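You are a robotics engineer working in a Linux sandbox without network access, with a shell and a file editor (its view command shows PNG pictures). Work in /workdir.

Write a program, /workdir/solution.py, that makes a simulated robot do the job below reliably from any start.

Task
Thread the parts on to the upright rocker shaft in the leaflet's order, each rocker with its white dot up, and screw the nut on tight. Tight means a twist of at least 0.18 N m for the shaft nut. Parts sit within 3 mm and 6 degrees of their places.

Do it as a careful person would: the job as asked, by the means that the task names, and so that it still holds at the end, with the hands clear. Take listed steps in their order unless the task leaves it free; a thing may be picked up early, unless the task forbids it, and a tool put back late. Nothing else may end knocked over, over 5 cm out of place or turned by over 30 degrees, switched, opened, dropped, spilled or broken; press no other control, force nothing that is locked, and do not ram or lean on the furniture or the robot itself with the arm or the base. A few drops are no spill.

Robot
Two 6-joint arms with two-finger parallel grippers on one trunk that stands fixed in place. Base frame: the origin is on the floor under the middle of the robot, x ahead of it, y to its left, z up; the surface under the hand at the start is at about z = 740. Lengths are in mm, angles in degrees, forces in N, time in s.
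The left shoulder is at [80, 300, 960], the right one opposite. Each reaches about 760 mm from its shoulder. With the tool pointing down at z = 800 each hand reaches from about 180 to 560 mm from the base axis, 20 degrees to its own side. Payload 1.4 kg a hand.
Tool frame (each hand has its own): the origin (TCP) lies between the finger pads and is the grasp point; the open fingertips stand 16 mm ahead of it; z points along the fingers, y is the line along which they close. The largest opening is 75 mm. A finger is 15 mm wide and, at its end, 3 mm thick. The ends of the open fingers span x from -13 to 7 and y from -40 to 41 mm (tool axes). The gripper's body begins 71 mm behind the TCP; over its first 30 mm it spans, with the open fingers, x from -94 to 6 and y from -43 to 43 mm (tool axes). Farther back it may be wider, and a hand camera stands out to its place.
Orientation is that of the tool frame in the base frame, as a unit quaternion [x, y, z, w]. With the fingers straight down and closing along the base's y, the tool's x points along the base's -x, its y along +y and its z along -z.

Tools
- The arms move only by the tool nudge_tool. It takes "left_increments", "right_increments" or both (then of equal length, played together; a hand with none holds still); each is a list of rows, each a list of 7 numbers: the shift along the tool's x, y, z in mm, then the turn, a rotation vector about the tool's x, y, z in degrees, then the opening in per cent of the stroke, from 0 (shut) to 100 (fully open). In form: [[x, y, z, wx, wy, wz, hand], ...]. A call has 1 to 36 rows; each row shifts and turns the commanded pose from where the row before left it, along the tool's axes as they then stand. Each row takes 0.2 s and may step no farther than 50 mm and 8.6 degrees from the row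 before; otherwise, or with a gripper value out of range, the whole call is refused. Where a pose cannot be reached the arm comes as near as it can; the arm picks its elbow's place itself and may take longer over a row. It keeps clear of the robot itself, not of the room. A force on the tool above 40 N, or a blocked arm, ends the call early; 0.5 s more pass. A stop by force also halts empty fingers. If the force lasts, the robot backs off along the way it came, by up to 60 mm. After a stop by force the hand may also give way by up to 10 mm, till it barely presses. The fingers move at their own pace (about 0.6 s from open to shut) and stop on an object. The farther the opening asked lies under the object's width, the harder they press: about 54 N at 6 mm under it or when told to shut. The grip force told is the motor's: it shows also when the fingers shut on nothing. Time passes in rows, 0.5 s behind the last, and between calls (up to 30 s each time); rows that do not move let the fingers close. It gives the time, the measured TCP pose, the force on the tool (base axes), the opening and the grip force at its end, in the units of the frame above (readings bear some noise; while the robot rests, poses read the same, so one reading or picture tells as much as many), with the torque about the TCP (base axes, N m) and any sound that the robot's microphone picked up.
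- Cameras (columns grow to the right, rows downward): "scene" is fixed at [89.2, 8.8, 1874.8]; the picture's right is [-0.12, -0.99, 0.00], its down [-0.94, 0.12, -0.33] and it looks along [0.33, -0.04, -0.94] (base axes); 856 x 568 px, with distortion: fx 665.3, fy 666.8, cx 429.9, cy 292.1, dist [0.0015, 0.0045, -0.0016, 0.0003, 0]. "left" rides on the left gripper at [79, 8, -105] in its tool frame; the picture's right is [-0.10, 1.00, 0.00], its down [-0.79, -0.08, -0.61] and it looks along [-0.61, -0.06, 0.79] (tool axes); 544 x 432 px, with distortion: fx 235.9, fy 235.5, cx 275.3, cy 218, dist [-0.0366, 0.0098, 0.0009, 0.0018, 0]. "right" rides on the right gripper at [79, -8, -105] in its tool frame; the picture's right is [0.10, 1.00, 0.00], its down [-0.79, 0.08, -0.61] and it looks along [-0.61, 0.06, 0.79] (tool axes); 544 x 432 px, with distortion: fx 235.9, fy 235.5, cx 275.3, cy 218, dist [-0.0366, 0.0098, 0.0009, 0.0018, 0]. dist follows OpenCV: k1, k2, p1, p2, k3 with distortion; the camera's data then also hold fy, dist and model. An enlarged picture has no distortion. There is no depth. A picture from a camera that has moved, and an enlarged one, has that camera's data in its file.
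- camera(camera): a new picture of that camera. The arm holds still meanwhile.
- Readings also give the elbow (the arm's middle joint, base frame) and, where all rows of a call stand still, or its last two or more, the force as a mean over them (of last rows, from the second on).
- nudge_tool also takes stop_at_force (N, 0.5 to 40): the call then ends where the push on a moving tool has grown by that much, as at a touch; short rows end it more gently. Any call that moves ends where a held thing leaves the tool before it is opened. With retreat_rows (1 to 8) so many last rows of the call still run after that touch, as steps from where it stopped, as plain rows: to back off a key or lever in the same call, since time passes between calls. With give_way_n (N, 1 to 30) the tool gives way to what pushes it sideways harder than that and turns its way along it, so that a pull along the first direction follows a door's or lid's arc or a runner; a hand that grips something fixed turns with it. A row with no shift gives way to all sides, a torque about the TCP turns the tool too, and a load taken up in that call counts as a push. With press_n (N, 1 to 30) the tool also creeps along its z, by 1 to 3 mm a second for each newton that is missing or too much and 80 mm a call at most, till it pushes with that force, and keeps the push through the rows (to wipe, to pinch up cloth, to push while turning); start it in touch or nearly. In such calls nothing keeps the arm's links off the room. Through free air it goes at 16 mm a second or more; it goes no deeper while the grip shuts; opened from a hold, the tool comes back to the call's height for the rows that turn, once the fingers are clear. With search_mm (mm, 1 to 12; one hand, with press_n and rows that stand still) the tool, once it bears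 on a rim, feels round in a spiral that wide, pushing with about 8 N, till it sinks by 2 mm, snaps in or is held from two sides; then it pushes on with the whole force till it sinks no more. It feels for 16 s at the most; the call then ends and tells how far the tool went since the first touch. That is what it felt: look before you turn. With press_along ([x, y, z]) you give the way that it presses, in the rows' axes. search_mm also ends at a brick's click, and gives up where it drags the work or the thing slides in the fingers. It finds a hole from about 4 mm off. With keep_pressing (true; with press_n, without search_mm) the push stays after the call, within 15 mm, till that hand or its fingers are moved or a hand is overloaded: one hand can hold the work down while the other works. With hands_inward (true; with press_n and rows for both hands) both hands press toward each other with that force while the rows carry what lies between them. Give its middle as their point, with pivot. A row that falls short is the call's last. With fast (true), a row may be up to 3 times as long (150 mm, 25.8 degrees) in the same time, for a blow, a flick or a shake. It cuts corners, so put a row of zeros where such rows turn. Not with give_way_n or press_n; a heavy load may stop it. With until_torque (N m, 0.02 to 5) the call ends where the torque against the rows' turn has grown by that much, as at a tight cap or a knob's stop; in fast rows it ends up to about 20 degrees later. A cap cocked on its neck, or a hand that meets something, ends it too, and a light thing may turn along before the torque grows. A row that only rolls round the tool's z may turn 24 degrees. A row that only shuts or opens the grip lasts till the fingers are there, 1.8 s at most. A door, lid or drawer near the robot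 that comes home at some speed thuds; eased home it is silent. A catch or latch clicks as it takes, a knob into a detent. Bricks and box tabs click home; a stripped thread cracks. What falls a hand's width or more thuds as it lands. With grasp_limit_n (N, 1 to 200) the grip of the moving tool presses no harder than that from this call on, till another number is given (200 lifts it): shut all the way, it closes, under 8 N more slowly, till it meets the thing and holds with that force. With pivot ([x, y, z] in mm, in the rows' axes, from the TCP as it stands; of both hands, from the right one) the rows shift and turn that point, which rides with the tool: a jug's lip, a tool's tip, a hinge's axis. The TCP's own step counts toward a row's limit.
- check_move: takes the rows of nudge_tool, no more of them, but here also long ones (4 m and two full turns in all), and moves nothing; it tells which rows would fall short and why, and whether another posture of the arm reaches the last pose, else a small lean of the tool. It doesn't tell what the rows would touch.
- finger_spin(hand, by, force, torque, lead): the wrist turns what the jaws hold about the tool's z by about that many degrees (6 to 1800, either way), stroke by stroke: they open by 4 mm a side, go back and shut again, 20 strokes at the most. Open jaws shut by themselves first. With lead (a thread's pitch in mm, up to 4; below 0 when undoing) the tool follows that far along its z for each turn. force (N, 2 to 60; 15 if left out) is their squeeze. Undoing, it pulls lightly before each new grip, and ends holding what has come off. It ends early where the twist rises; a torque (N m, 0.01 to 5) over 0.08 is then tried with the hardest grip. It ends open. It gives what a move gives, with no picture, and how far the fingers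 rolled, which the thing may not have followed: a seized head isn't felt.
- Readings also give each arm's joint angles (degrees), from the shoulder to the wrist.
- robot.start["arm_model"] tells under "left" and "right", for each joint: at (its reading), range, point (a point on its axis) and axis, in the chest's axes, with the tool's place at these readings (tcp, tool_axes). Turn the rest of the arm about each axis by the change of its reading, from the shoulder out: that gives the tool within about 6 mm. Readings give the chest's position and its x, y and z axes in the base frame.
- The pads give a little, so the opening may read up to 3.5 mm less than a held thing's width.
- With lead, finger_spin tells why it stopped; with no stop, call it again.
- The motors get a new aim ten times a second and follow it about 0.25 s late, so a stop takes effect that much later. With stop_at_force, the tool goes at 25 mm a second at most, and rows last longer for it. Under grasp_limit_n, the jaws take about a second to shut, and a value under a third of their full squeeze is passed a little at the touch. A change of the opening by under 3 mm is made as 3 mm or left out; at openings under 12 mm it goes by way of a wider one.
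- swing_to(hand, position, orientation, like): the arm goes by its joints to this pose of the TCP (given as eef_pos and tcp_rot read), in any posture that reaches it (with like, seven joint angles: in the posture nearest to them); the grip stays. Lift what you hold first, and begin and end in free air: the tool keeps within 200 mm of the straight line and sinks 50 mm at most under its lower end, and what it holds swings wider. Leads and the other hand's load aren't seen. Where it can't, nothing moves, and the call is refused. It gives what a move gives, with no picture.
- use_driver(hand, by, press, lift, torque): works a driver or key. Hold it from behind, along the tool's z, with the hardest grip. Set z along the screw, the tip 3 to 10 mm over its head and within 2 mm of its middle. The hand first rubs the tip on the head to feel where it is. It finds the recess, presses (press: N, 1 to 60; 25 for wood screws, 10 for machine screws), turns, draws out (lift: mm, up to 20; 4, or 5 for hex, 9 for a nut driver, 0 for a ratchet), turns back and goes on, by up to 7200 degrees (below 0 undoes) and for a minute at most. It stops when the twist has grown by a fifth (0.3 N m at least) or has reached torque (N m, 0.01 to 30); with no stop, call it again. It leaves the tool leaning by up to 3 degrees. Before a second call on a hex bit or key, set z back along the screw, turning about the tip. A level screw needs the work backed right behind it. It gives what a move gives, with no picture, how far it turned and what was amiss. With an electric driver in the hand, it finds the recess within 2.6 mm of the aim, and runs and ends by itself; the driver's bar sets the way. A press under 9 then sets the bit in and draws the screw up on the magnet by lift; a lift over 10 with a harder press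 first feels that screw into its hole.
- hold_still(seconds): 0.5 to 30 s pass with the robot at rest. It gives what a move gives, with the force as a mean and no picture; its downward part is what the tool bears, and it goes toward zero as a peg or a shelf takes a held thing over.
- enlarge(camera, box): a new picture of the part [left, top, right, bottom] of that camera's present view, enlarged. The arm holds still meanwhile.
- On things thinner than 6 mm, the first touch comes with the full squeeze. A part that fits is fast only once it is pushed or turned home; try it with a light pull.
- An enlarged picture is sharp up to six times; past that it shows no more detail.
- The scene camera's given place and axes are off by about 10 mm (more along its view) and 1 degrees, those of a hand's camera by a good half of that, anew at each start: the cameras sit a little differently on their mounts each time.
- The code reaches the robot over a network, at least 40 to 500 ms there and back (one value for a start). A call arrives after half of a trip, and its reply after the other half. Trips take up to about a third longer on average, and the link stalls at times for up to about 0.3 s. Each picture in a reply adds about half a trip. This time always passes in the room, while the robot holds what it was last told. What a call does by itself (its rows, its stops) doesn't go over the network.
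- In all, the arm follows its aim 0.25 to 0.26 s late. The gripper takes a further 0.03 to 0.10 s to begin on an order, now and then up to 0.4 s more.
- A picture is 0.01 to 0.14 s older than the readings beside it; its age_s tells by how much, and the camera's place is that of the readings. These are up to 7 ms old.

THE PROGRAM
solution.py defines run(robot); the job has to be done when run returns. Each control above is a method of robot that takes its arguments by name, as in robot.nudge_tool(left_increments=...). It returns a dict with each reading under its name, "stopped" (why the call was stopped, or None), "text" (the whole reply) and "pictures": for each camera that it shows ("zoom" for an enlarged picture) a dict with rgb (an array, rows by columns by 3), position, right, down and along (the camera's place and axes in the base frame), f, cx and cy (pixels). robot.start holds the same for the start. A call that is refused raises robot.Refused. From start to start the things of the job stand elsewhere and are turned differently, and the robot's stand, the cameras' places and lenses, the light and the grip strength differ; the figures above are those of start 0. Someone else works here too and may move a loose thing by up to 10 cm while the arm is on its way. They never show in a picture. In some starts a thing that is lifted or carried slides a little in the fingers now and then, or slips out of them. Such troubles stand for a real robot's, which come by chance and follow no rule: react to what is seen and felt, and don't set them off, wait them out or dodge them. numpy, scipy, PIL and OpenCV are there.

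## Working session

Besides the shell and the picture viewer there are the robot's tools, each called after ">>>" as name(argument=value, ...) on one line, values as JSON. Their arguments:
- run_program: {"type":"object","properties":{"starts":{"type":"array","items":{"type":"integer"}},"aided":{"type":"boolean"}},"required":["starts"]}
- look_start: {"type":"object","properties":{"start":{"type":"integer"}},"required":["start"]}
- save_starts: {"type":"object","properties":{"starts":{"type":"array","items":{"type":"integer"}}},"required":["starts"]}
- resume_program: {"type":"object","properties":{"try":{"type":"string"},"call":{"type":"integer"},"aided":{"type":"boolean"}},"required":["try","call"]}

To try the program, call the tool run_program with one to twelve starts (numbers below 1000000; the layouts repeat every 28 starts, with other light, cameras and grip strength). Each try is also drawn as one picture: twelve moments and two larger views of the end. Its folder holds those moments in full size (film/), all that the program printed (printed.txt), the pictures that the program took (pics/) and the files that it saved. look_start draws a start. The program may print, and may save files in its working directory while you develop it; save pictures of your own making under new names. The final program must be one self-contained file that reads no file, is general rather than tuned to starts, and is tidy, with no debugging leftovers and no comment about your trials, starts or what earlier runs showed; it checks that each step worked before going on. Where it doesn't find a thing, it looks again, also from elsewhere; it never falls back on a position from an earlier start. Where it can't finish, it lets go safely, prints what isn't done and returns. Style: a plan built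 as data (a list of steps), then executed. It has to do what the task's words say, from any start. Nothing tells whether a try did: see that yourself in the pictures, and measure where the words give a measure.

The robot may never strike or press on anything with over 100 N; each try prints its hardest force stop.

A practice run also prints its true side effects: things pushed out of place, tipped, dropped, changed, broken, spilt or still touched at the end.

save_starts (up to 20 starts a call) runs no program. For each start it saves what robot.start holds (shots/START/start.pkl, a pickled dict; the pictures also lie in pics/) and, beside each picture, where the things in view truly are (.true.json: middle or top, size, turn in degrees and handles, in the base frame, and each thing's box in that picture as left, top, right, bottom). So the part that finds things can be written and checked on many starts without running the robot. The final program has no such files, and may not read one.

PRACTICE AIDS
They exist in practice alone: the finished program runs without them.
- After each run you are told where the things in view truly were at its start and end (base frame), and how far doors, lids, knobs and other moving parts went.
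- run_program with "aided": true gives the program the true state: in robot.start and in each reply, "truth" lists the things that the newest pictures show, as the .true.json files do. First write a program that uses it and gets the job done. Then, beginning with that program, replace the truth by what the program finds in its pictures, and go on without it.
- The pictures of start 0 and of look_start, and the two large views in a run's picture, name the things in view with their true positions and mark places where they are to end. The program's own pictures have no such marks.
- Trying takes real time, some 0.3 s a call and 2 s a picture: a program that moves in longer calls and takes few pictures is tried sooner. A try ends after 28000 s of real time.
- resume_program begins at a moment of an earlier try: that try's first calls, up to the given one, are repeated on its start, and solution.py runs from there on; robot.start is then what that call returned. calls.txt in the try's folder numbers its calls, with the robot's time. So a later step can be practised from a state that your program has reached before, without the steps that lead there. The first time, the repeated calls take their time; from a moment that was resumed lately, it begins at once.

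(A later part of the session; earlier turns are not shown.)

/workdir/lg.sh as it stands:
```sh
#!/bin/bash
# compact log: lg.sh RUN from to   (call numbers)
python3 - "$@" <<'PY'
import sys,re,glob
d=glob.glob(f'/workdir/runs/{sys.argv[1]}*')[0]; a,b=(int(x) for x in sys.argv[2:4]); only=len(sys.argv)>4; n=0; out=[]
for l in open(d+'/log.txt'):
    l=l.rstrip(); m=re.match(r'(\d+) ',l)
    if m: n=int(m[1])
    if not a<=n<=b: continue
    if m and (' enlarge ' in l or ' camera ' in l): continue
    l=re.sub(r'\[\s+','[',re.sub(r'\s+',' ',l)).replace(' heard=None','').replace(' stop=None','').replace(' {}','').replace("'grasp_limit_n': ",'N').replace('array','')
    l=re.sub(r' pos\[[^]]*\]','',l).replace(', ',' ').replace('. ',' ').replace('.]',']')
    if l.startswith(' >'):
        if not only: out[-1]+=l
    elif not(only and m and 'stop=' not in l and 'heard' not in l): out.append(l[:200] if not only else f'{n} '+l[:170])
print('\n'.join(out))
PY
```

```bash
cd /workdir && cat src/j_plan.py src/h_kinds.py; cat dbg.py dbg2.py
```

```text
# ---------------------------------------------------------------- choosing holds

HOVER, BACK_OFF, WIDE, SPARE = 55.0, 55.0, 48.0, 15.0
OVER_TIP = TIP + 25
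LEAN_HEIGHT = TIP - 55      # a part can go down so far before the hand has to lean clear of the shaft
LOW_LEAN, FIRST_TURN = 60, 50
Hold = namedtuple("Hold", "arm slant lean askew")
Course = namedtuple("Course", "merit first last lean drop")
Choice = namedtuple("Choice", "merit how part hold goal")


def ease(arm, poses, room, opening):
    """For each row of poses the reach and the room that there is to spare; under zero it cannot be done."""
    spare = np.minimum(arm.freedom(poses.reshape(-1, 4, 4)).reshape(len(poses), -1).min(1), SPARE)
    able = spare > 0
    if able.any():
        gaps = room.clearance(arm.side, poses[able].reshape(-1, 4, 4), opening).reshape(able.sum(), -1).min(1)
        spare[able] = np.minimum(spare[able], 1.5 * gaps - 1.5)
    return spare


def backed_off(poses):
    return poses @ pose((0, 0, -BACK_OFF))


def holds_of(sides, arms, leans=range(5, 51, 5)):
    slants = [(side + off, abs(off)) for side in sides for off in range(-24, 25, 8)]
    return [Hold(arm, slant, lean, askew) for arm in arms for lean in leans
            for slant, askew in slants or [(slant, 0) for slant in range(0, 360, 15)]]


def hand_on(frame, height, slant, lean):
    """The pose of a hand with its fingertips at this height on a part's axis."""
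    return grip_pose(frame[:3, 3] + height * UP, yaw_of(frame) + slant, lean)


def bench_ease(holds, frame, height, opening, room):
    """How well each hold can come down on a part that lies on the bench in this pose."""
    merits = np.zeros(len(holds))
    for arm in {hold.arm for hold in holds}:
        chosen = [number for number, hold in enumerate(holds) if hold.arm is arm]
        slants, leans, askew = np.array([holds[number][1:] for number in chosen], float).T
        poses = np.repeat(hand_on(frame, height, slants, leans)[:, None], 3, 1)
        poses[..., 2, 3] += [0, 20, HOVER]
        spare = ease(arm, poses, room, opening)
        sideways = wrap(yaw_of(frame) + slants - to_polar(arm.side, frame)[1])
        awkward = ((leans - 30) / 40) ** 2 + (askew / 40) ** 2 + (sideways / 250) ** 2
        merits[chosen] = np.minimum(spare, spare / (1 + awkward))
    return merits


def suits_shaft(kind, hold):
    """Whether what juts out of the part stays clear of the fingers when they lean low."""
    return hold.askew <= (8 if kind is PEDESTAL else 16)


def best_course(bench, room, kind, hold):
    """The best headings and lean with which a hold takes a part over the tip and down to its seat."""
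    arm, seat = hold.arm, bench.seat
    if not suits_shaft(kind, hold):
        return Course(-1, 0, 0, 0, 0)
    bearing = to_polar(arm.side, bench.plate)[1]
    if kind.sides:
        last = bearing + wrap(bench.seat_yaw + hold.slant - bearing)
        headings = [(first, last) for first in np.linspace(last, bearing, 4)]
    else:
        headings = [(first, first - FIRST_TURN * (kind is NUT)) for first in bearing + np.arange(-45, 46, 15)]
    leans = [hold.lean] * (seat >= LEAN_HEIGHT) + [LOW_LEAN] * (kind not in (COLLAR, NUT))
    ways = [(*pair, lean, drop) for pair in headings for lean in leans for drop in ([0] if bench.stack else [0, 7, 14])]
    middle = max(LEAN_HEIGHT, seat + 3)
    stops = np.array([[(OVER_TIP, first, hold.lean), (middle, first, hold.lean), (middle, first, lean),
                       (middle, last, lean), (seat + drop, last, lean)] for first, last, lean, drop in ways])
    poses = grip_pose(bench.plate[:3, 3] + (stops[..., :1] + kind.grip_height) * UP, stops[..., 1], stops[..., 2])
    merits = ease(arm, np.concatenate([poses, backed_off(poses[:, -1:])], 1), room, kind.width + 14)
    merits /= [1 + abs(first - last) / 400 + drop / 10 + (lean != leans[0]) for first, last, lean, drop in ways]
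    return Course(merits.max(), *ways[merits.argmax()])


def best_regrip(bench, arms, part):
    """The hold on a part on the shaft, and the turn with it, that bring the part nearest to its place."""
    kind, room = part.kind, bench.room_off_shaft()
    wanted = wrap(bench.seat_yaw - yaw_of(part.frame)) if kind.sides else 0
    turns = [wanted] + [share * way for share in (0.75, 0.5, 0.3) for way in (wanted, wanted - 360 * np.sign(wanted))
                        if abs(wanted) > 20]
    heights = np.array([part.frame[2, 3]] * 2 + [TABLE + bench.seat]) + kind.grip_height
    places = np.c_[np.tile(bench.plate[:2, 3], (3, 1)), heights]
    options = [(0.0, None, None)]
    for hold, angle in itertools.product(holds_of(kind.sides, arms, [LOW_LEAN]), turns):
        if suits_shaft(kind, hold):
            poses = grip_pose(places, yaw_of(part.frame) + hold.slant + angle * np.array([0, 0.5, 1]), hold.lean)
            spare = ease(hold.arm, np.vstack([poses, backed_off(poses[::2])])[None], room, kind.width + 18)[0]
            options.append((min(spare, 8) / (20 + abs(wrap(wanted - angle)) + hold.askew), hold, angle))
    _, hold, angle = max(options, key=lambda option: option[0])
    if hold is None:
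        raise Trouble(f"no hand can take the {kind.name} where it sits on the shaft")
    return hold, angle


def best_strokes(bench, arms):
    """The arm, the lean, the first heading and the clockwise span with which the nut can be turned farthest."""
    room, options = bench.room_off_shaft(), []
    for arm, lean in itertools.product(arms, range(25, 51, 5)):
        headings = to_polar(arm.side, bench.plate)[1] - np.linspace(-60, 60, 17)
        poses = grip_pose(bench.on_shaft(THREAD_START + NUT.grip_height)[:3, 3], headings, lean)
        spare = ease(arm, np.stack([poses, backed_off(poses)], 1), room, WIDE)
        if (spare > 4).any():
            run = largest(spare > 4)
            merit = run.sum() + spare[run].min() / 5 - lean / 20
            options.append((merit, arm, lean, headings[run][0], np.ptp(headings[run])))
    best = max(options, key=lambda option: option[0], default=None)
    if best is None or best[-1] < 20:
        raise Trouble("no hand can turn the nut")
    return best[1:]


def best_clearing(bench, arm):
    """The pose on the bench in which a hand can best set down what it holds."""
    places = np.array([level(place, yaw) for place in bench.clearings[:14] for yaw in range(0, 360, 15)])
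    if not len(places):
        raise Trouble("there is no room on the bench")
    poses = np.repeat((places @ inverse(arm.load.frame))[:, None], 2, 1)
    poses[..., 2, 3] += [0, HOVER]
    return places[ease(arm, poses, bench.room(), WIDE).argmax()]


def best_pick(parts, picks, goals):
    """The merit, the part and the number of the hold that suits both the picking and what follows."""
    merits = np.minimum(picks, goals)
    merits *= 1 + 0.01 * (picks + goals) * (merits > 0)
    which, number = np.unravel_index(merits.argmax(), merits.shape)
    return merits.max(), parts[which], number


def relays(bench, parts, holds, picks, goals):
    """Choices that lay a part down in a clearing, once or twice, to take it from there with a better hold."""
    kind, room = parts[0].kind, bench.room(bench.parts + bench.finished)
    places = [level(place, yaw) for place in bench.clearings[:14] for yaw in range(0, 360, 30 if kind.sides else 90)]
    eases = np.array([bench_ease(holds, place, kind.grip_height, WIDE, room) for place in places])
    for _ in range(2 if places else 0):
        onward = np.minimum(eases, goals).max(1, keepdims=True)
        worth = np.minimum(eases, onward) * (1 + 0.005 * np.maximum(eases + onward, 0))
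        goals = worth.max(0)
        merit, part, number = best_pick(parts, picks, goals)
        yield Choice(0.25 * merit, "lay", part, holds[number], places[worth[:, number].argmax()])
        goals = 0.25 * goals


def slides(bench, part, holds):
    """Choices that slide a part, with the fingertips in its bore, to where it is easier to take."""
    kind, room = part.kind, bench.room_without(part)
    hooks = holds_of((), {hold.arm for hold in holds}, (30, 40, 50))
    at_start = bench_ease(hooks, part.frame, kind.height + 1, 0, room)
    for shift in np.vstack([ring_points(length, 0, length / 2)[0] for length in (45, 90)]):
        frames = [moved(part.frame, share * shift) for share in np.linspace(0, 1, 12)]
        gaps = [room.gap(kind.balls_at(frame)) for frame in frames]
        if min(gaps) > min(gaps[0], 4) - 0.3 and room.inland(frames[-1]) > 40 and bench.away(frames[-1]) > 90:
            merits = np.min([at_start] + [bench_ease(hooks, f, kind.height + 1, 0, room) for f in frames[5::6]], 0)
            after = bench_ease(holds, frames[-1], kind.grip_height, WIDE, room).max()
            merit = min(merits.max(), max(after, 0.1)) * (1 + 0.01 * after) / (25 + 0.05 * norm(shift))
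            yield Choice(merit, "slide", part, hooks[merits.argmax()], frames[-1])


def best_courses(bench, kind, holds):
    room = bench.room_off_shaft()
    keys = [hold if kind.sides else hold._replace(slant=0) for hold in holds]
    courses = {key: best_course(bench, room, kind, key) for key in set(keys)}
    return [courses[key] for key in keys]


def pick_eases(bench, parts, holds):
    return np.array([bench_ease(holds, part.frame, part.kind.grip_height, WIDE, bench.room_without(part))
                     for part in parts])


def is_like(hold, other):
    return hold.arm is other.arm and abs(hold.lean - other.lean) <= 5 and abs(wrap(hold.slant - other.slant)) <= 15


def choose(bench, arms, parts, tried):
    """What to do next with one of these parts: take it to the shaft, or first lay or slide it elsewhere."""
    kind = parts[0].kind
    holds = holds_of(kind.sides, arms)
    courses = best_courses(bench, kind, holds)
    goals = np.array([course.merit for course in courses])
    picks = pick_eases(bench, parts, holds) * [0.5 ** sum(is_like(hold, other) for other in tried) for hold in holds]
    merit, part, number = best_pick(parts, picks, goals)
    choices = [Choice(merit, "take", part, holds[number], courses[number])]
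    if merit < 4:
        choices += relays(bench, parts, holds, picks, goals)
    if max(choice.merit for choice in choices) < 0.5:
        choices += [choice for part in parts for choice in slides(bench, part, holds)]
    best = max(choices, key=lambda choice: choice.merit)
    if best.merit <= 0:
        raise Trouble(f"no hand can take a {kind.name} from where it lies")
    return best


def eviction(bench, arms):
    """A choice that gets a part into the open which the stack would later make hard to take, or None."""
    for part in sorted(bench.parts, key=lambda part: bench.away(part.frame)):
        holds = holds_of(part.kind.sides, arms)
        far, later = (bench_ease(holds, part.frame, part.kind.grip_height, WIDE, room).max()
                      for room in (bench.room([], with_shaft=False), bench.room(bench.finished)))
        if later < min(6, 0.7 * far) or bench.away(part.frame) < 70:
            picks = pick_eases(bench, [part], holds)
            goals = np.array([course.merit for course in best_courses(bench, part.kind, holds)])
            choices = [*relays(bench, [part], holds, picks, goals), *slides(bench, part, holds)]
            best = max(choices, key=lambda choice: choice.merit, default=None)
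            if best and best.merit > 0:
                return best
    return None


# ---------------------------------------------------------------- the parts

class Kind:
    """A kind of part.

    height and width are its hub's, and the fingers take it at grip_height. They come from one of its sides (headings
    from its own x; none for a round part). balls cover what juts out. Its paint, at the points named, differs from
    wood in redness and yellowness by amounts within tint. A fit counts from the quality least.
    """

    def __init__(self, name, shape, height, width, grip_height, least, paint, tint, sides=(), balls=(), dot=None):
        self.name, self.height, self.width, self.grip_height = name, height, width, grip_height
        self.solids, self.least, self.sides, self.dot = placed(shape, np.eye(4)), least, sides, dot
        self.paint, self.tint = np.array(paint, float), np.array(tint, float)
        self.balls = np.array([(0, 0, height / 2, width / 2 + 1), *balls], float)
        lows, highs = self.balls[:, :2] - self.balls[:, 3:], self.balls[:, :2] + self.balls[:, 3:]
        self.corners = box((*lows.min(0), 0), (*highs.max(0), height)).corners

    def balls_at(self, frame):
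        return np.c_[carry(frame, self.balls[:, :3]), self.balls[:, 3]]

    def looks_right(self, picture, fit):
        """Whether the paint and the dot agree with a fit. Where glare hides a metal's tint, a closer fit has to do."""
        wood = tone_at(picture, fit.frame[:3, 3] * [1, 1, 0] + TABLE * UP + ring_points(48, 0, 5)[0])
        paint = tone_at(picture, carry(fit.frame, self.paint))
        tint = (paint - wood)[:2]
        tinted = ((tint > self.tint[:, 0]) & (tint < self.tint[:, 1])).all()
        if self.dot:
            contrast = tone_at(picture, carry(fit.frame, self.dot + ring_points(1.5, 0, 1)[0])) - paint
            return tinted and contrast[2] > 0.02 and norm(contrast) > 0.5
        return tinted or (paint[2] - wood[2] > 0.35 and fit.quality > self.least + 0.2)


def tone_at(picture, points):
    return np.median(tones(sample(picture.rgb, picture.project(points))), 0)


def rocker_kind(name, nose, tint):
    paint = [(-14, 3, 12), (-14, -3, 12), (-18, 0, 12), (-17, 3, 12), (-17, -3, 12)]
    balls = [(18, 0, 7, 9), (nose, 0, 7, 8), (-26, 6, 7, 8), (-26, -6, 7, 8)]
    return Kind(name, rocker(nose), 14, 25, 9.5, 0.45, paint, tint, (0, 180), balls, (12 + nose * 0.22, 0.4, 12))


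GREY = [(-3.4, 0.2), (-3.2, -0.7)]
INLET = rocker_kind("blue inlet rocker", 32, [(-20, -1.4), (-20, -1.8)])
EXHAUST = rocker_kind("red exhaust rocker", 36, [(0.2, 20), (-4, 0.5)])
PEDESTAL = Kind("pedestal", pedestal(), 18, 27.2, 13.5, 0.32, [(x, y, 18) for x in (-5, 0, 5) for y in (-17, -22)],
                GREY, (90, -90), [(x, -26, 9, 10) for x in (-17, 0, 17)])
SPRING = Kind("spring", spring(), 20, 21.3, 13.5, 0.40, ring_points(9, 19.5, 4)[0], [(-30, -1.8), (-1.4, 9)])
COLLAR = Kind("collar", collar(), 8, 25.8, 7.3, 0.68, ring_points(10.2, 8, 4)[0], GREY)
NUT = Kind("nut", nut(), 14, 28.6, 10.3, 0.42, ring_points(10, 14, 4)[0], [(-3, 3), (1.0, 20)])
KINDS = [INLET, EXHAUST, PEDESTAL, SPRING, COLLAR, NUT]
ORDER = [INLET, PEDESTAL, EXHAUST, SPRING] * 2 + [INLET, PEDESTAL, EXHAUST, COLLAR]     # as the leaflet has it


class Part:
    def __init__(self, kind, frame):
        self.kind, self.frame = kind, frame

    @property
    def balls(self):
        return self.kind.balls_at(self.frame)

    @property
    def corners(self):
        return carry(self.frame, self.kind.corners)

    @property
    def solids(self):
        return [(solid, self.frame @ frame) for solid, frame in self.kind.solids]


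def best_fit(picture, solids, guesses, reach, doubt, screens=(), pitch=1.2):
    """Tries all the guesses roughly, and the likeliest ones closely."""
    fits = []
    for _, rough in search(picture, solids, guesses, reach, screens, 1.0, 2 * pitch, keep=4):
        turned = [moved(rough, spin=UP * angle) for angle in (-4, -2, 0, 2, 4)]
        (_, start), = search(picture, solids, turned, 2.5, screens, 4.0, 1.3 * pitch)
        fits.append(refine([picture], solids, start, doubt, screens, pitch=pitch))
    return max(fits, key=lambda fit: fit.quality)


def identify(picture, place, screens=()):
    """The part that lies near a place on the bench, or None."""
    found = [(0.0, None)]
    for kind in KINDS:
        guesses = [level(place, yaw) for yaw in (range(0, 360, 10) if kind.sides else [0])]
        fit = best_fit(picture, kind.solids, guesses, 25, spread(20, 20, 0, 0, 0, 20), screens)
        if kind.looks_right(picture, fit):
            merit = (fit.quality - kind.least) * (3 if kind.sides else 1)
            found.append((merit, Part(kind, on_table(fit.frame, picture))))
    return max(found, key=lambda pair: pair[0])[1]


def on_table(frame, picture):
    """The frame moved along the line of sight to the height of the bench, and made level."""
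    sight = frame[:3, 3] - picture.frame[:3, 3]
    return level(frame[:3, 3] + sight * (TABLE - frame[2, 3]) / sight[2], yaw_of(frame))


# ---- debugging aids (development only)
import pickle, time
np.set_printoptions(precision=2,suppress=True,linewidth=220)
def draw(pic,solids,T,screens=(),im=None,col=(0,255,0),pitch=1.2):
    P,_=outline(solids,carry(inverse(T),pic.frame[:3,3]),pitch,[(s,inverse(T)@f) for s,f in screens]); uv=pic.project(carry(T,P))
    if im is None: im=(255*(pic.rgb[:,:,::-1]/255.)**.65).astype(np.uint8).copy()
    for u,v in uv[pic.shows(uv)]: cv2.circle(im,(int(round(u)),int(round(v))),0,col,-1)
    return im
_n=[0]
def save(im,name):
    _n[0]+=1; cv2.imwrite(f'd{_n[0]:03d}_{name}.png',im)
class Spy:
    def __init__(s,r): s.r=r; s.start=r.start; s.Refused=r.Refused; s.n=0; s.f=open('log.txt','w'); s.rec=[]; s.keys=set(r.start)
    def __getattr__(s,k):
        def call(**kw):
            o=getattr(s.r,k)(**kw); s.n+=1
            if k=='nudge_tool':
                h='left' if 'left_increments' in kw else 'right'
                s.f.write(f"{s.n} t{o['time']} {h} rows{len(kw[h+'_increments'])} g{kw[h+'_increments'][-1][6]:.0f} { {a:b for a,b in kw.items() if 'incr' not in a} } pos{o[h+'_eef_pos']} o{o[h+'_opening']} gf{o[h+'_gripper_force']} F{o[h+'_contact_force']} T{o[h+'_torque']} heard={o.get('heard')} stop={o['stopped']}\n")
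                s.rec.append((s.n,h,kw,{a:b for a,b in o.items() if a not in('pictures','truth')}))
                extra={a:b for a,b in o.items() if a not in s.keys and a not in('heard','stopped','text') and 'mean force' not in a and 'allow a turn' not in a and a!='stops so far' and 'stopped in' not in a}
                if extra: s.f.write(f"# extra {extra}\n")
            else: s.f.write(f"{s.n} {k} {kw}\n")
            if o.get('truth'): s.truth=o['truth']
            s.f.flush(); return o
        return call


# ---- tracing (development only)
import traceback, base64, builtins
_spy=[None]
def log(*a):
    _spy[0].f.write(' '.join(str(x) for x in a)+'\n'); _spy[0].f.flush()
def print(*a):
    builtins.print(f'[{_spy[0].n}]',*a); log('## PRINT',*a)
def near_truth(place,r=60,low=700):
    T=getattr(_spy[0],'truth',None) or []
    return [(t['name'][:3],*t['centre'],t['yaw'],t.get('tilt')) for t in sorted(T,key=lambda t:t['centre'][2]) if norm(np.array(t['centre'][:2])-place[:2])<r and t['centre'][2]>low and 'yaw' in t]
_locate=locate
def locate(picture,solids,prior,doubt,screens=(),tries=24,pitch=1.0):
    t=time.process_time(); fit=_locate(picture,solids,prior,doubt,screens,tries,pitch)
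    who=traceback.extract_stack(limit=4); who=[w.name for w in who if w.name not in('locate','find','wrapped')][-1]
    extra=''
    if who=='see_load':
        tr=[t for t in near_truth(fit.frame[:3,3],30) if abs(t[3]-fit.frame[2,3]-8)<9]; extra=f'yaw {yaw_of(fit.frame):.1f} z {fit.frame[2,3]:.1f} tilt {tilt_of(fit.frame):.1f} true {[(t[3:]) for t in tr]}'
    log(f'# fit d{_n[0]+1:03d} {who} q{fit.quality:.2f} d',difference(fit.frame,prior).round(1),extra)
    im=draw(picture,solids,fit.frame,screens); _n[0]+=1; cv2.imwrite(f'd{_n[0]:03d}_{who}.jpg',im); return fit
_choose=choose
def choose(bench,arms,parts,*a):
    t=time.process_time(); c=_choose(bench,arms,parts,*a)
    log('## choice',c.how,c.part.kind.name,c.part.frame[:2,3].round(),round(yaw_of(c.part.frame)),c.hold.arm.name,c.hold[1:],f'm{c.merit:.1f}',tuple(np.round(c.goal,1).tolist()) if c.how=='take' else (c.goal[:2,3].round(),round(yaw_of(c.goal))),f'cpu{time.process_time()-t:.1f}'); return c
_ev=eviction
def eviction(bench,arms):
    c=_ev(bench,arms)
    if c: log('## evict',c.how,c.part.kind.name,c.part.frame[:2,3].round(),round(yaw_of(c.part.frame)),c.hold.arm.name,c.hold[1:],f'm{c.merit:.1f}',c.goal[:2,3].round(),round(yaw_of(c.goal)))
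    return c
_identify=identify
def identify(picture,place,screens=()):
    p=_identify(picture,place,screens); log('## lump',place[:2],p and (p.kind.name,p.frame[:2,3].round(),round(yaw_of(p.frame)),round(tilt_of(p.frame)))); return p
_bf=best_fit
def best_fit(picture,solids,guesses,reach,doubt,screens=(),pitch=1.2):
    fit=_bf(picture,solids,guesses,reach,doubt,screens,pitch); who=traceback.extract_stack(limit=2)[0].name
    if who not in('identify','find_plate'):
        _n[0]+=1; log(f'# best d{_n[0]:03d} {who} q{fit.quality:.2f}',fit.frame[:3,3].round(1),f'yaw {yaw_of(fit.frame):.1f} tilt {tilt_of(fit.frame):.1f}'); cv2.imwrite(f'd{_n[0]:03d}_{who}.jpg',draw(picture,solids,fit.frame,screens))
    return fit
_fos=Bench.find_on_shaft
def fos(self,kind,*a):
    p=_fos(self,kind,*a); log('## stack',kind.name,p and difference(p.frame,self.on_shaft(self.seat)).round(1)[[2,5]],'truth',[(t[0],*t[3:]) for t in near_truth(self.plate[:3,3],45,760)]); return p
Bench.find_on_shaft=fos
_follow=Arm.follow
def follow(self,poses,step=40.0,free=True,**o):
    r=_follow(self,poses,step,free,**o); who=[w.name for w in traceback.extract_stack(limit=5) if w.name not in('follow','move','travel','settle')][-1]
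    log('   >',who,'miss',self.miss(poses[-1]).round(1),'free %.0f'%self.freedom(np.array(poses)).min()); return r
Arm.follow=follow
_cc=Arm.calibrate_camera
def cc(self):
    _cc(self); log('## mount',round(self.mount_quality,2),difference(self.mount,self.told_mount))
Arm.calibrate_camera=cc
def _plain(x):
    if isinstance(x,Part): return ('Part',x.kind.name,x.frame)
    if isinstance(x,list): return [_plain(y) for y in x]
    return x
def _rich(x):
    if isinstance(x,tuple) and x and isinstance(x[0],str) and x[0]=='Part': return Part([k for k in KINDS if k.name==x[1]][0],x[2])
    if isinstance(x,list): return [_rich(y) for y in x]
    return x
def dump_state(job,name):
    objs=[job,job.bench,*job.arms]
    S=[{k:_plain(v) for k,v in vars(o).items() if k not in('robot','bench','arms','whole','reply','lens','rng')} for o in objs]
    S[2]['lens'],S[3]['lens']=[dict(a.lens,rgb=a.lens['rgb']*0) for a in job.arms]
    import zlib; open(name,'wb').write(zlib.compress(pickle.dumps(S)))
_co=carry_out
def carry_out(job,step):
    i=[s is step for s in PLAN].index(True); log(f'## STEP {i} {step.name} at call {_spy[0].n}'); dump_state(job,f'state_{i:02d}_{_spy[0].n}.z')
    return _co(job,step)
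RESUME=None
_run=run
def run(robot):
    if RESUME:
        import zlib; i,n,blob=RESUME; S=pickle.loads(zlib.decompress(base64.b64decode(blob)))
        robot.start.setdefault('pictures',{}); robot.start['pictures'].update(left=S[2]['lens'],right=S[3]['lens'])
        if 'left_eef_pos' not in robot.start: robot.start.update({k:v for k,v in robot.hold_still(seconds=0.5).items() if k!='pictures'}); n+=1
    _spy[0]=Spy(robot); t=time.process_time()
    try:
        if RESUME:
            _spy[0].n=n; job=Job(_spy[0])
            for o,s in zip([job,job.bench,*job.arms],S): vars(o).update({k:_rich(v) for k,v in s.items()})
            job.bench.overview()
            if 'experiment' in globals(): experiment(job)
            else:
                for step in PLAN[i:]:
                    if not carry_out(job,step): print('Not done',step.name); break
        else: _run(_spy[0])
    except Exception: traceback.print_exc(limit=-4)
    pickle.dump(({a:b for a,b in robot.start.items() if a!='pictures'},_spy[0].rec),open('rec.pkl','wb'))
    print('cpu',round(time.process_time()-t))
_wring=Arm.wring
def wring(self,poses,limit):
    T=near_truth(poses[0][:3,3],45,930); r=_wring(self,poses,limit)
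    if r>=SNUG:
        log('## WRING',len(poses),limit,r,'gf',_spy[0].rec[-1][3][self.name+'_gripper_force'],'before',[(t[0],t[4]) for t in T])
    return r
Arm.wring=wring
_lg=Job.let_go
def let_go(self,arm,opening):
    nut=arm.load is not None and arm.load.kind is NUT and self.twist>=SNUG
    _lg(arm,opening)
    if nut:
        arm.picture(self.bench.newest.corners,60); log('## AFTER',[(t[0],t[4]) for t in near_truth(self.bench.plate[:3,3],45,930)])
Job.let_go=let_go
```

```bash
cd /workdir && ls runs | tail -12; grep -n "STEP" runs/037_start205/log.txt | tail -5; ./lg.sh 037_start205 485 545 | cut -c1-260
```

```text
036_start110
036_start111
037_start197
037_start199
037_start200
037_start201
037_start202
037_start203
037_start205
037_start207
037_start209
037_start211
695:## STEP 16 thread on a red exhaust rocker at call 357
755:## STEP 17 set the red exhaust rocker in its place at call 387
756:## STEP 18 thread on a spring at call 387
804:## STEP 19 set the spring in its place at call 412
805:## STEP 20 thread on a blue inlet rocker at call 412
## lump [246 -376] None
486 t1048.2 left rows8 g100 o74.5 gf0.0 F[-3.4 0.8 -2.6] T[0.0 0.01 -0.03] > glide miss [0.7 -1.6 -1 -0.2 -0.1 -0.6] free 11
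## lump [656 -376] ('pedestal' ([665 -431]) -30 0)
## lump [676 -378] None
## lump [578 -378] None
## lump [544 -378] None
## lump [366 -378] None
## lump [528 -378] None
## lump [446 126] None
492 t1064.2 left rows27 g100 o74.5 gf0.4 F[-4.4 1.2 -3.9] T[-0.05 -0.13 0.06] stop=stopped in row 11 (left hand): the force on the tool passed its limit at 45 N (the readings are from after the stop);
# extra {'the left forearm leant on something up to 21 N': ''} > glide miss [-307.5 282.8 -34.2 6.4 24 95.6] free 15
## PRINT thread on a blue inlet rocker: the left hand was stopped: stopped in row 11 (left hand): the force on the tool passed its limit at 45 N (the readings are from after the stop); the commanded p
493 t1065.2 left rows1 g100 o74.5 gf0.1 F[-2.8 -2.7 -2.5] T[0.19 0.09 -0.32]
494 t1071.0 left rows24 g100 o74.5 gf0.0 F[1.1 1.4 1.5] T[0.05 -0.01 0.0] > park miss [17.7 7.9 -12.8 -1.7 -1.5 -4 ] free 15
# best d113 find_on_shaft q0.34 [387.4 -92.1 897.3] yaw -54.4 tilt 0.2
# best d114 find_on_shaft q0.14 [392.1 -95.9 940.7] yaw 122.6 tilt 0.2
## stack blue inlet rocker None truth [('inl' 777.0 -89.0 0) ('sha' 793.0 -90.0 0) ('exh' 809.0 -89.0 0) ('spa' 826.0 -153.0 0) ('inl' 843.0 -88.0 0) ('sha' 859.0 -90.0 0) ('exh' 875.0 -86.0 0) ('spa'
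## lump [526 -536] None
## lump [516 -458] None
## lump [330 -462] None
## lump [420 -468] None
## lump [516 -458] None
## lump [528 -542] None
## lump [330 -462] None
## lump [446 122] None
507 t1093.0 left rows1 g100 o74.5 gf0.1 F[0.8 2.1 1.8] T[0.03 -0.01 0.01]
508 t1096.4 left rows13 g100 o74.5 gf0.1 F[-2.5 0.9 -1.2] T[0.04 -0.02 0.02] > glide miss [0.4 1.3 -0.3 -0.2 -0.5 1.1] free 10
510 t1099.5 left rows8 g100 o74.5 gf0.0 F[0.4 0.1 0.0] T[0.08 0.01 0.04] > glide miss [2.6 0.2 0 0.3 0.1 0.5] free 9
## lump [250 -378] None
513 t1104.6 left rows8 g100 o74.5 gf0.0 F[0.1 -0.5 0.5] T[-0.01 -0.03 0.01] > glide miss [2.4 -0.3 1.8 -0.3 0.2 -0.3] free 12
## lump [650 -380] None
## lump [578 -380] None
## lump [426 -378] None
## lump [540 -380] None
## lump [422 -482] None
## lump [446 126] None
520 t1120.0 left rows27 g100 o71.4 gf0.1 F[-7.4 -3.0 -3.4] T[0.17 -0.12 -0.16] stop=stopped in row 11 (left hand): the force on the tool passed its limit at 45 N (the readings are from after the stop)
# extra {'the left forearm leant on something up to 6 N': ''} > glide miss [-306.5 282.4 -29.6 5.7 22.1 95.5] free 15
## PRINT thread on a blue inlet rocker: the left hand was stopped: stopped in row 11 (left hand): the force on the tool passed its limit at 45 N (the readings are from after the stop); the commanded p
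521 t1121.5 left rows1 g100 o74.9 gf0.1 F[-3.5 -2.9 -1.5] T[0.27 -0.17 -0.15]
522 t1124.0 left rows24 g100 o74.9 gf0.0 F[-6.4 -1.7 -3.2] T[0.15 -0.38 0.24] stop=stopped in row 8 (left hand): the force on the tool passed its limit at 43 N (the readings are from after the stop);  > park miss [-284.5 273.7 -33.9 7.4 29.4 100.1] free 15
## PRINT withdraw: the left hand was stopped: stopped in row 8 (left hand): the force on the tool passed its limit at 43 N (the readings are from after the stop); the commanded pose is now the measure
523 t1125.0 left rows1 g100 o74.9 gf0.0 F[-2.9 -0.9 0.5] T[0.15 -0.27 0.12]
524 t1129.8 left rows20 g100 o74.9 gf0.1 F[1.7 1.0 2.2] T[0.04 -0.03 -0.03] > park miss [-4 -1.2 3 -0.2 -0.2 -0.2] free 15
# best d115 find_on_shaft q0.31 [387.1 -92.3 897.5] yaw 125.7 tilt 0.6
# best d116 find_on_shaft q0.15 [391.6 -96.2 940.8] yaw -56.0 tilt 0.1
## stack blue inlet rocker None truth [('inl' 777.0 -89.0 0) ('sha' 793.0 -90.0 0) ('exh' 809.0 -89.0 0) ('spa' 826.0 -153.0 0) ('inl' 843.0 -88.0 0) ('sha' 859.0 -90.0 0) ('exh' 875.0 -86.0 0) ('spa'
## lump [516 -458] None
## lump [528 -542] None
## lump [330 -462] None
## lump [526 -536] None
## lump [516 -458] None
## lump [330 -462] None
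## lump [576 -386] None
## lump [446 122] None
537 t1151.6 left rows1 g100 o74.9 gf0.2 F[1.0 0.9 1.2] T[0.01 -0.03 -0.03]
538 t1154.8 left rows12 g100 o74.9 gf0.1 F[-2.3 0.6 -1.1] T[0.01 -0.04 -0.02] > glide miss [1.1 0.8 -0.2 0.1 -0.1 0.2] free 10
540 t1157.9 left rows8 g100 o74.9 gf0.1 F[-1.6 0.8 -1.4] T[0.0 0.02 0.03] > glide miss [1.3 0.2 -0.3 0.2 -0.1 0.5] free 10
542 t1161.0 left rows8 g100 o74.9 gf0.0 F[-3.8 0.7 -2.5] T[-0.03 0.03 -0.01] > glide miss [-0.6 -0.3 -0.3 -0.1 0.1 -0.4] free 12
## lump [652 -378] None
## lump [426 -378] None
```

```bash
cd /workdir && ./lg.sh 037_start205 412 492 | cut -c1-240; ls runs/037_start205 | head -30; ls runs/037_start205/film
```

```text
# best d108 find_on_shaft q0.89 [391.4 -95.9 882.3] yaw -86.1 tilt 0.5
## stack spring [0.7 4.5] truth [('inl' 777.0 -89.0 0) ('sha' 793.0 -90.0 0) ('exh' 809.0 -89.0 0) ('spa' 826.0 -153.0 0) ('inl' 843.0 -88.0 0) ('sha' 859.0 -90.0 0) ('exh' 875.0 -86.0 0) ('spa' 892.0
## STEP 19 set the spring in its place at call 412
## STEP 20 thread on a blue inlet rocker at call 412
## lump [526 -536] None
## lump [516 -458] None
## lump [330 -462] None
## lump [578 -386] None
## lump [446 122] None
420 t919.2 left rows1 g100 o74.9 gf0.0 F[-0.1 -0.6 -2.2] T[0.02 -0.01 -0.02]
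421 t922.4 left rows12 g100 o74.9 gf0.2 F[-1.7 0.6 -1.8] T[0.01 -0.05 0.05] > glide miss [0.6 -0.1 1.9 0.3 -0.1 0.2] free 10
423 t925.5 left rows8 g100 o74.9 gf0.2 F[1.3 -0.8 0.8] T[0.04 0.02 0.07] > glide miss [2.4 1.1 -0.4 0.1 -0.2 0.3] free 10
## lump [254 -378] None
426 t930.6 left rows8 g100 o74.9 gf0.0 F[-2.7 0.8 -2.5] T[0.02 0.02 0.01] > glide miss [1.2 -1.1 2.2 -0.2 0 -0.5] free 11
## lump [648 -378] ('red exhaust rocker' ([611 -335]) -172 0)
## lump [578 -380] None
## lump [676 -380] None
## lump [426 -378] None
## lump [544 -378] None
## lump [364 -378] None
## lump [442 -378] ('pedestal' ([467 -394]) 109 0)
## lump [446 126] ('pedestal' ([424 112]) 112 0)
433 t948.8 left rows27 g100 o71.8 gf0.0 F[-3.4 -2.7 -2.3] T[0.15 -0.13 -0.16] stop=stopped in row 11 (left hand): the force on the tool passed its limit at 40 N (the readings are from after the stop);
# extra {'the left forearm leant on something up to 5 N': ''} > glide miss [-305.9 283.5 -29.6 6.1 22.1 95 ] free 15
## PRINT thread on a blue inlet rocker: the left hand was stopped: stopped in row 11 (left hand): the force on the tool passed its limit at 40 N (the readings are from after the stop); the commanded p
434 t949.8 left rows1 g100 o74.5 gf0.0 F[-2.3 -2.5 -2.0] T[0.26 -0.11 -0.19]
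435 t952.0 left rows26 g100 o74.5 gf0.0 F[-8.8 0.2 -1.4] T[0.05 -0.69 0.37] stop=stopped in row 7 (left hand): the force on the tool passed its limit at 47 N (the readings are from after the stop); th > park miss [-282 278.7 -42.1 12.3 30.6
## PRINT withdraw: the left hand was stopped: stopped in row 7 (left hand): the force on the tool passed its limit at 47 N (the readings are from after the stop); the commanded pose is now the measure
436 t953.5 left rows1 g100 o74.9 gf0.0 F[0.6 0.0 0.4] T[-0.05 0.06 -0.01]
437 t958.4 left rows20 g100 o74.9 gf0.1 F[1.5 2.2 1.2] T[0.02 -0.03 -0.03] > park miss [-11.2 1.3 4.8 -1.6 1.6 -0.6] free 15
# best d109 find_on_shaft q0.32 [387 -92.3 897.7] yaw -54.1 tilt 0.4
# best d110 find_on_shaft q0.15 [392.3 -95.9 940.5] yaw 123.1 tilt 0.2
## stack blue inlet rocker None truth [('inl' 777.0 -89.0 0) ('sha' 793.0 -90.0 0) ('exh' 809.0 -89.0 0) ('spa' 826.0 -153.0 0) ('inl' 843.0 -88.0 0) ('sha' 859.0 -90.0 0) ('exh' 875.0 -86.0 0) ('spa'
## lump [516 -458] None
## lump [528 -542] None
## lump [330 -462] None
## lump [526 -536] None
## lump [516 -458] None
## lump [330 -462] None
## lump [446 122] None
449 t978.0 left rows1 g100 o74.9 gf0.0 F[0.5 2.6 0.6] T[0.05 -0.04 -0.01]
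450 t981.2 left rows12 g100 o74.9 gf0.1 F[-1.2 0.2 -0.7] T[0.04 0.01 0.05] > glide miss [1.4 1 0.9 0.3 -0.3 0.2] free 10
452 t984.3 left rows8 g100 o74.9 gf0.2 F[-0.9 1.0 -2.3] T[0.0 -0.01 0.01] > glide miss [-0.3 -0.6 1 0.2 -0.3 0.1] free 10
## lump [296 -376] None
455 t989.3 left rows8 g100 o74.9 gf0.0 F[-3.5 1.6 -2.5] T[0.0 0.0 -0.02] > glide miss [-1.7 -1.3 0 -0.3 0.2 -0.4] free 12
## lump [576 -376] None
## lump [424 -376] None
## lump [526 -376] None
## lump [446 126] None
## lump [422 -478] None
462 t1002.6 left rows27 g100 o71.8 gf0.1 F[-5.1 -1.2 -2.6] T[-0.04 -0.04 -0.09] stop=stopped in row 11 (left hand): the force on the tool passed its limit at 40 N (the readings are from after the stop
# extra {'the left forearm leant on something up to 16 N': ''} > glide miss [-313 283.9 -29.7 4.2 21.6 94.1] free 15
## PRINT thread on a blue inlet rocker: the left hand was stopped: stopped in row 11 (left hand): the force on the tool passed its limit at 40 N (the readings are from after the stop); the commanded p
463 t1003.7 left rows1 g100 o74.5 gf0.1 F[-3.3 -2.0 -3.1] T[0.21 -0.07 -0.19]
464 t1005.8 left rows23 g100 o74.5 gf0.1 F[-4.5 -2.3 -4.2] T[0.12 -0.08 -0.19] stop=stopped in row 6 (left hand): the force on the tool passed its limit at 43 N (the readings are from after the stop); > park miss [-305.2 290.6 -41.1 9.1 32.
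## PRINT withdraw: the left hand was stopped: stopped in row 6 (left hand): the force on the tool passed its limit at 43 N (the readings are from after the stop); the commanded pose is now the measure
465 t1006.8 left rows1 g100 o74.5 gf0.1 F[-1.1 -2.3 -1.2] T[0.29 -0.02 -0.28]
466 t1012.4 left rows23 g100 o74.5 gf0.0 F[-0.2 0.9 2.1] T[-0.03 -0.02 -0.07] > park miss [16.7 6.2 -12.7 -2 -1.6 -3.2] free 15
# best d111 find_on_shaft q0.30 [387 -92.3 897.7] yaw -54.0 tilt 0.3
# best d112 find_on_shaft q0.14 [392.2 -96 940.6] yaw 122.7 tilt 0.2
## stack blue inlet rocker None truth [('inl' 777.0 -89.0 0) ('sha' 793.0 -90.0 0) ('exh' 809.0 -89.0 0) ('spa' 826.0 -153.0 0) ('inl' 843.0 -88.0 0) ('sha' 859.0 -90.0 0) ('exh' 875.0 -86.0 0) ('spa'
## lump [516 -458] None
## lump [528 -542] None
## lump [330 -462] None
## lump [576 -386] None
## lump [516 -458] None
## lump [528 -542] None
## lump [330 -462] None
## lump [576 -386] None
## lump [446 122] None
480 t1036.7 left rows1 g100 o74.5 gf0.1 F[1.4 1.3 1.7] T[0.07 -0.04 0.0]
481 t1040.1 left rows13 g100 o74.5 gf0.1 F[-1.8 -0.2 -0.9] T[-0.02 -0.04 -0.02] > glide miss [0.9 1.5 0.5 0.3 -0.2 0.6] free 10
483 t1043.2 left rows8 g100 o74.5 gf0.0 F[-1.8 2.1 -2.3] T[-0.04 0.02 -0.02] > glide miss [-0.3 2.3 -2.2 0.5 -0 0.5] free 10
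## lump [246 -376] None
486 t1048.2 left rows8 g100 o74.5 gf0.0 F[-3.4 0.8 -2.6] T[0.0 0.01 -0.03] > glide miss [0.7 -1.6 -1 -0.2 -0.1 -0.6] free 11
## lump [656 -376] ('pedestal' ([665 -431]) -30 0)
## lump [676 -378] None
## lump [578 -378] None
## lump [544 -378] None
## lump [366 -378] None
## lump [528 -378] None
## lump [446 126] None
492 t1064.2 left rows27 g100 o74.5 gf0.4 F[-4.4 1.2 -3.9] T[-0.05 -0.13 0.06] stop=stopped in row 11 (left hand): the force on the tool passed its limit at 45 N (the readings are from after the stop);
# extra {'the left forearm leant on something up to 21 N': ''} > glide miss [-307.5 282.8 -34.2 6.4 24 95.6] free 15
## PRINT thread on a blue inlet rocker: the left hand was stopped: stopped in row 11 (left hand): the force on the tool passed its limit at 45 N (the readings are from after the stop); the commanded p
calls.txt
d001_find_plate.jpg
d002_straightened.jpg
d003_straightened.jpg
d004_straightened.jpg
d005_calibrate.jpg
d006_calibrate.jpg
d007_calibrate.jpg
d008_calibrate.jpg
d009_calibrate.jpg
d010_calibrate.jpg
d011_calibrate.jpg
d012_calibrate.jpg
d013_come_down.jpg
d014_come_down.jpg
d015_see_load.jpg
d016_come_down.jpg
d017_come_down.jpg
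d018_find_on_shaft.jpg
d019_find_on_shaft.jpg
d020_come_down.jpg
d021_come_down.jpg
d022_see_load.jpg
d023_come_down.jpg
d024_come_down.jpg
d025_see_load.jpg
d026_see_shaft.jpg
d027_see_load.jpg
d028_see_shaft.jpg
d029_see_load.jpg
00_0s.png
01_162s.png
02_326s.png
03_573s.png
04_720s.png
05_905s.png
06_959s.png
07_1071s.png
08_1132s.png
09_1256s.png
10_1319s.png
11_1373s.png
```

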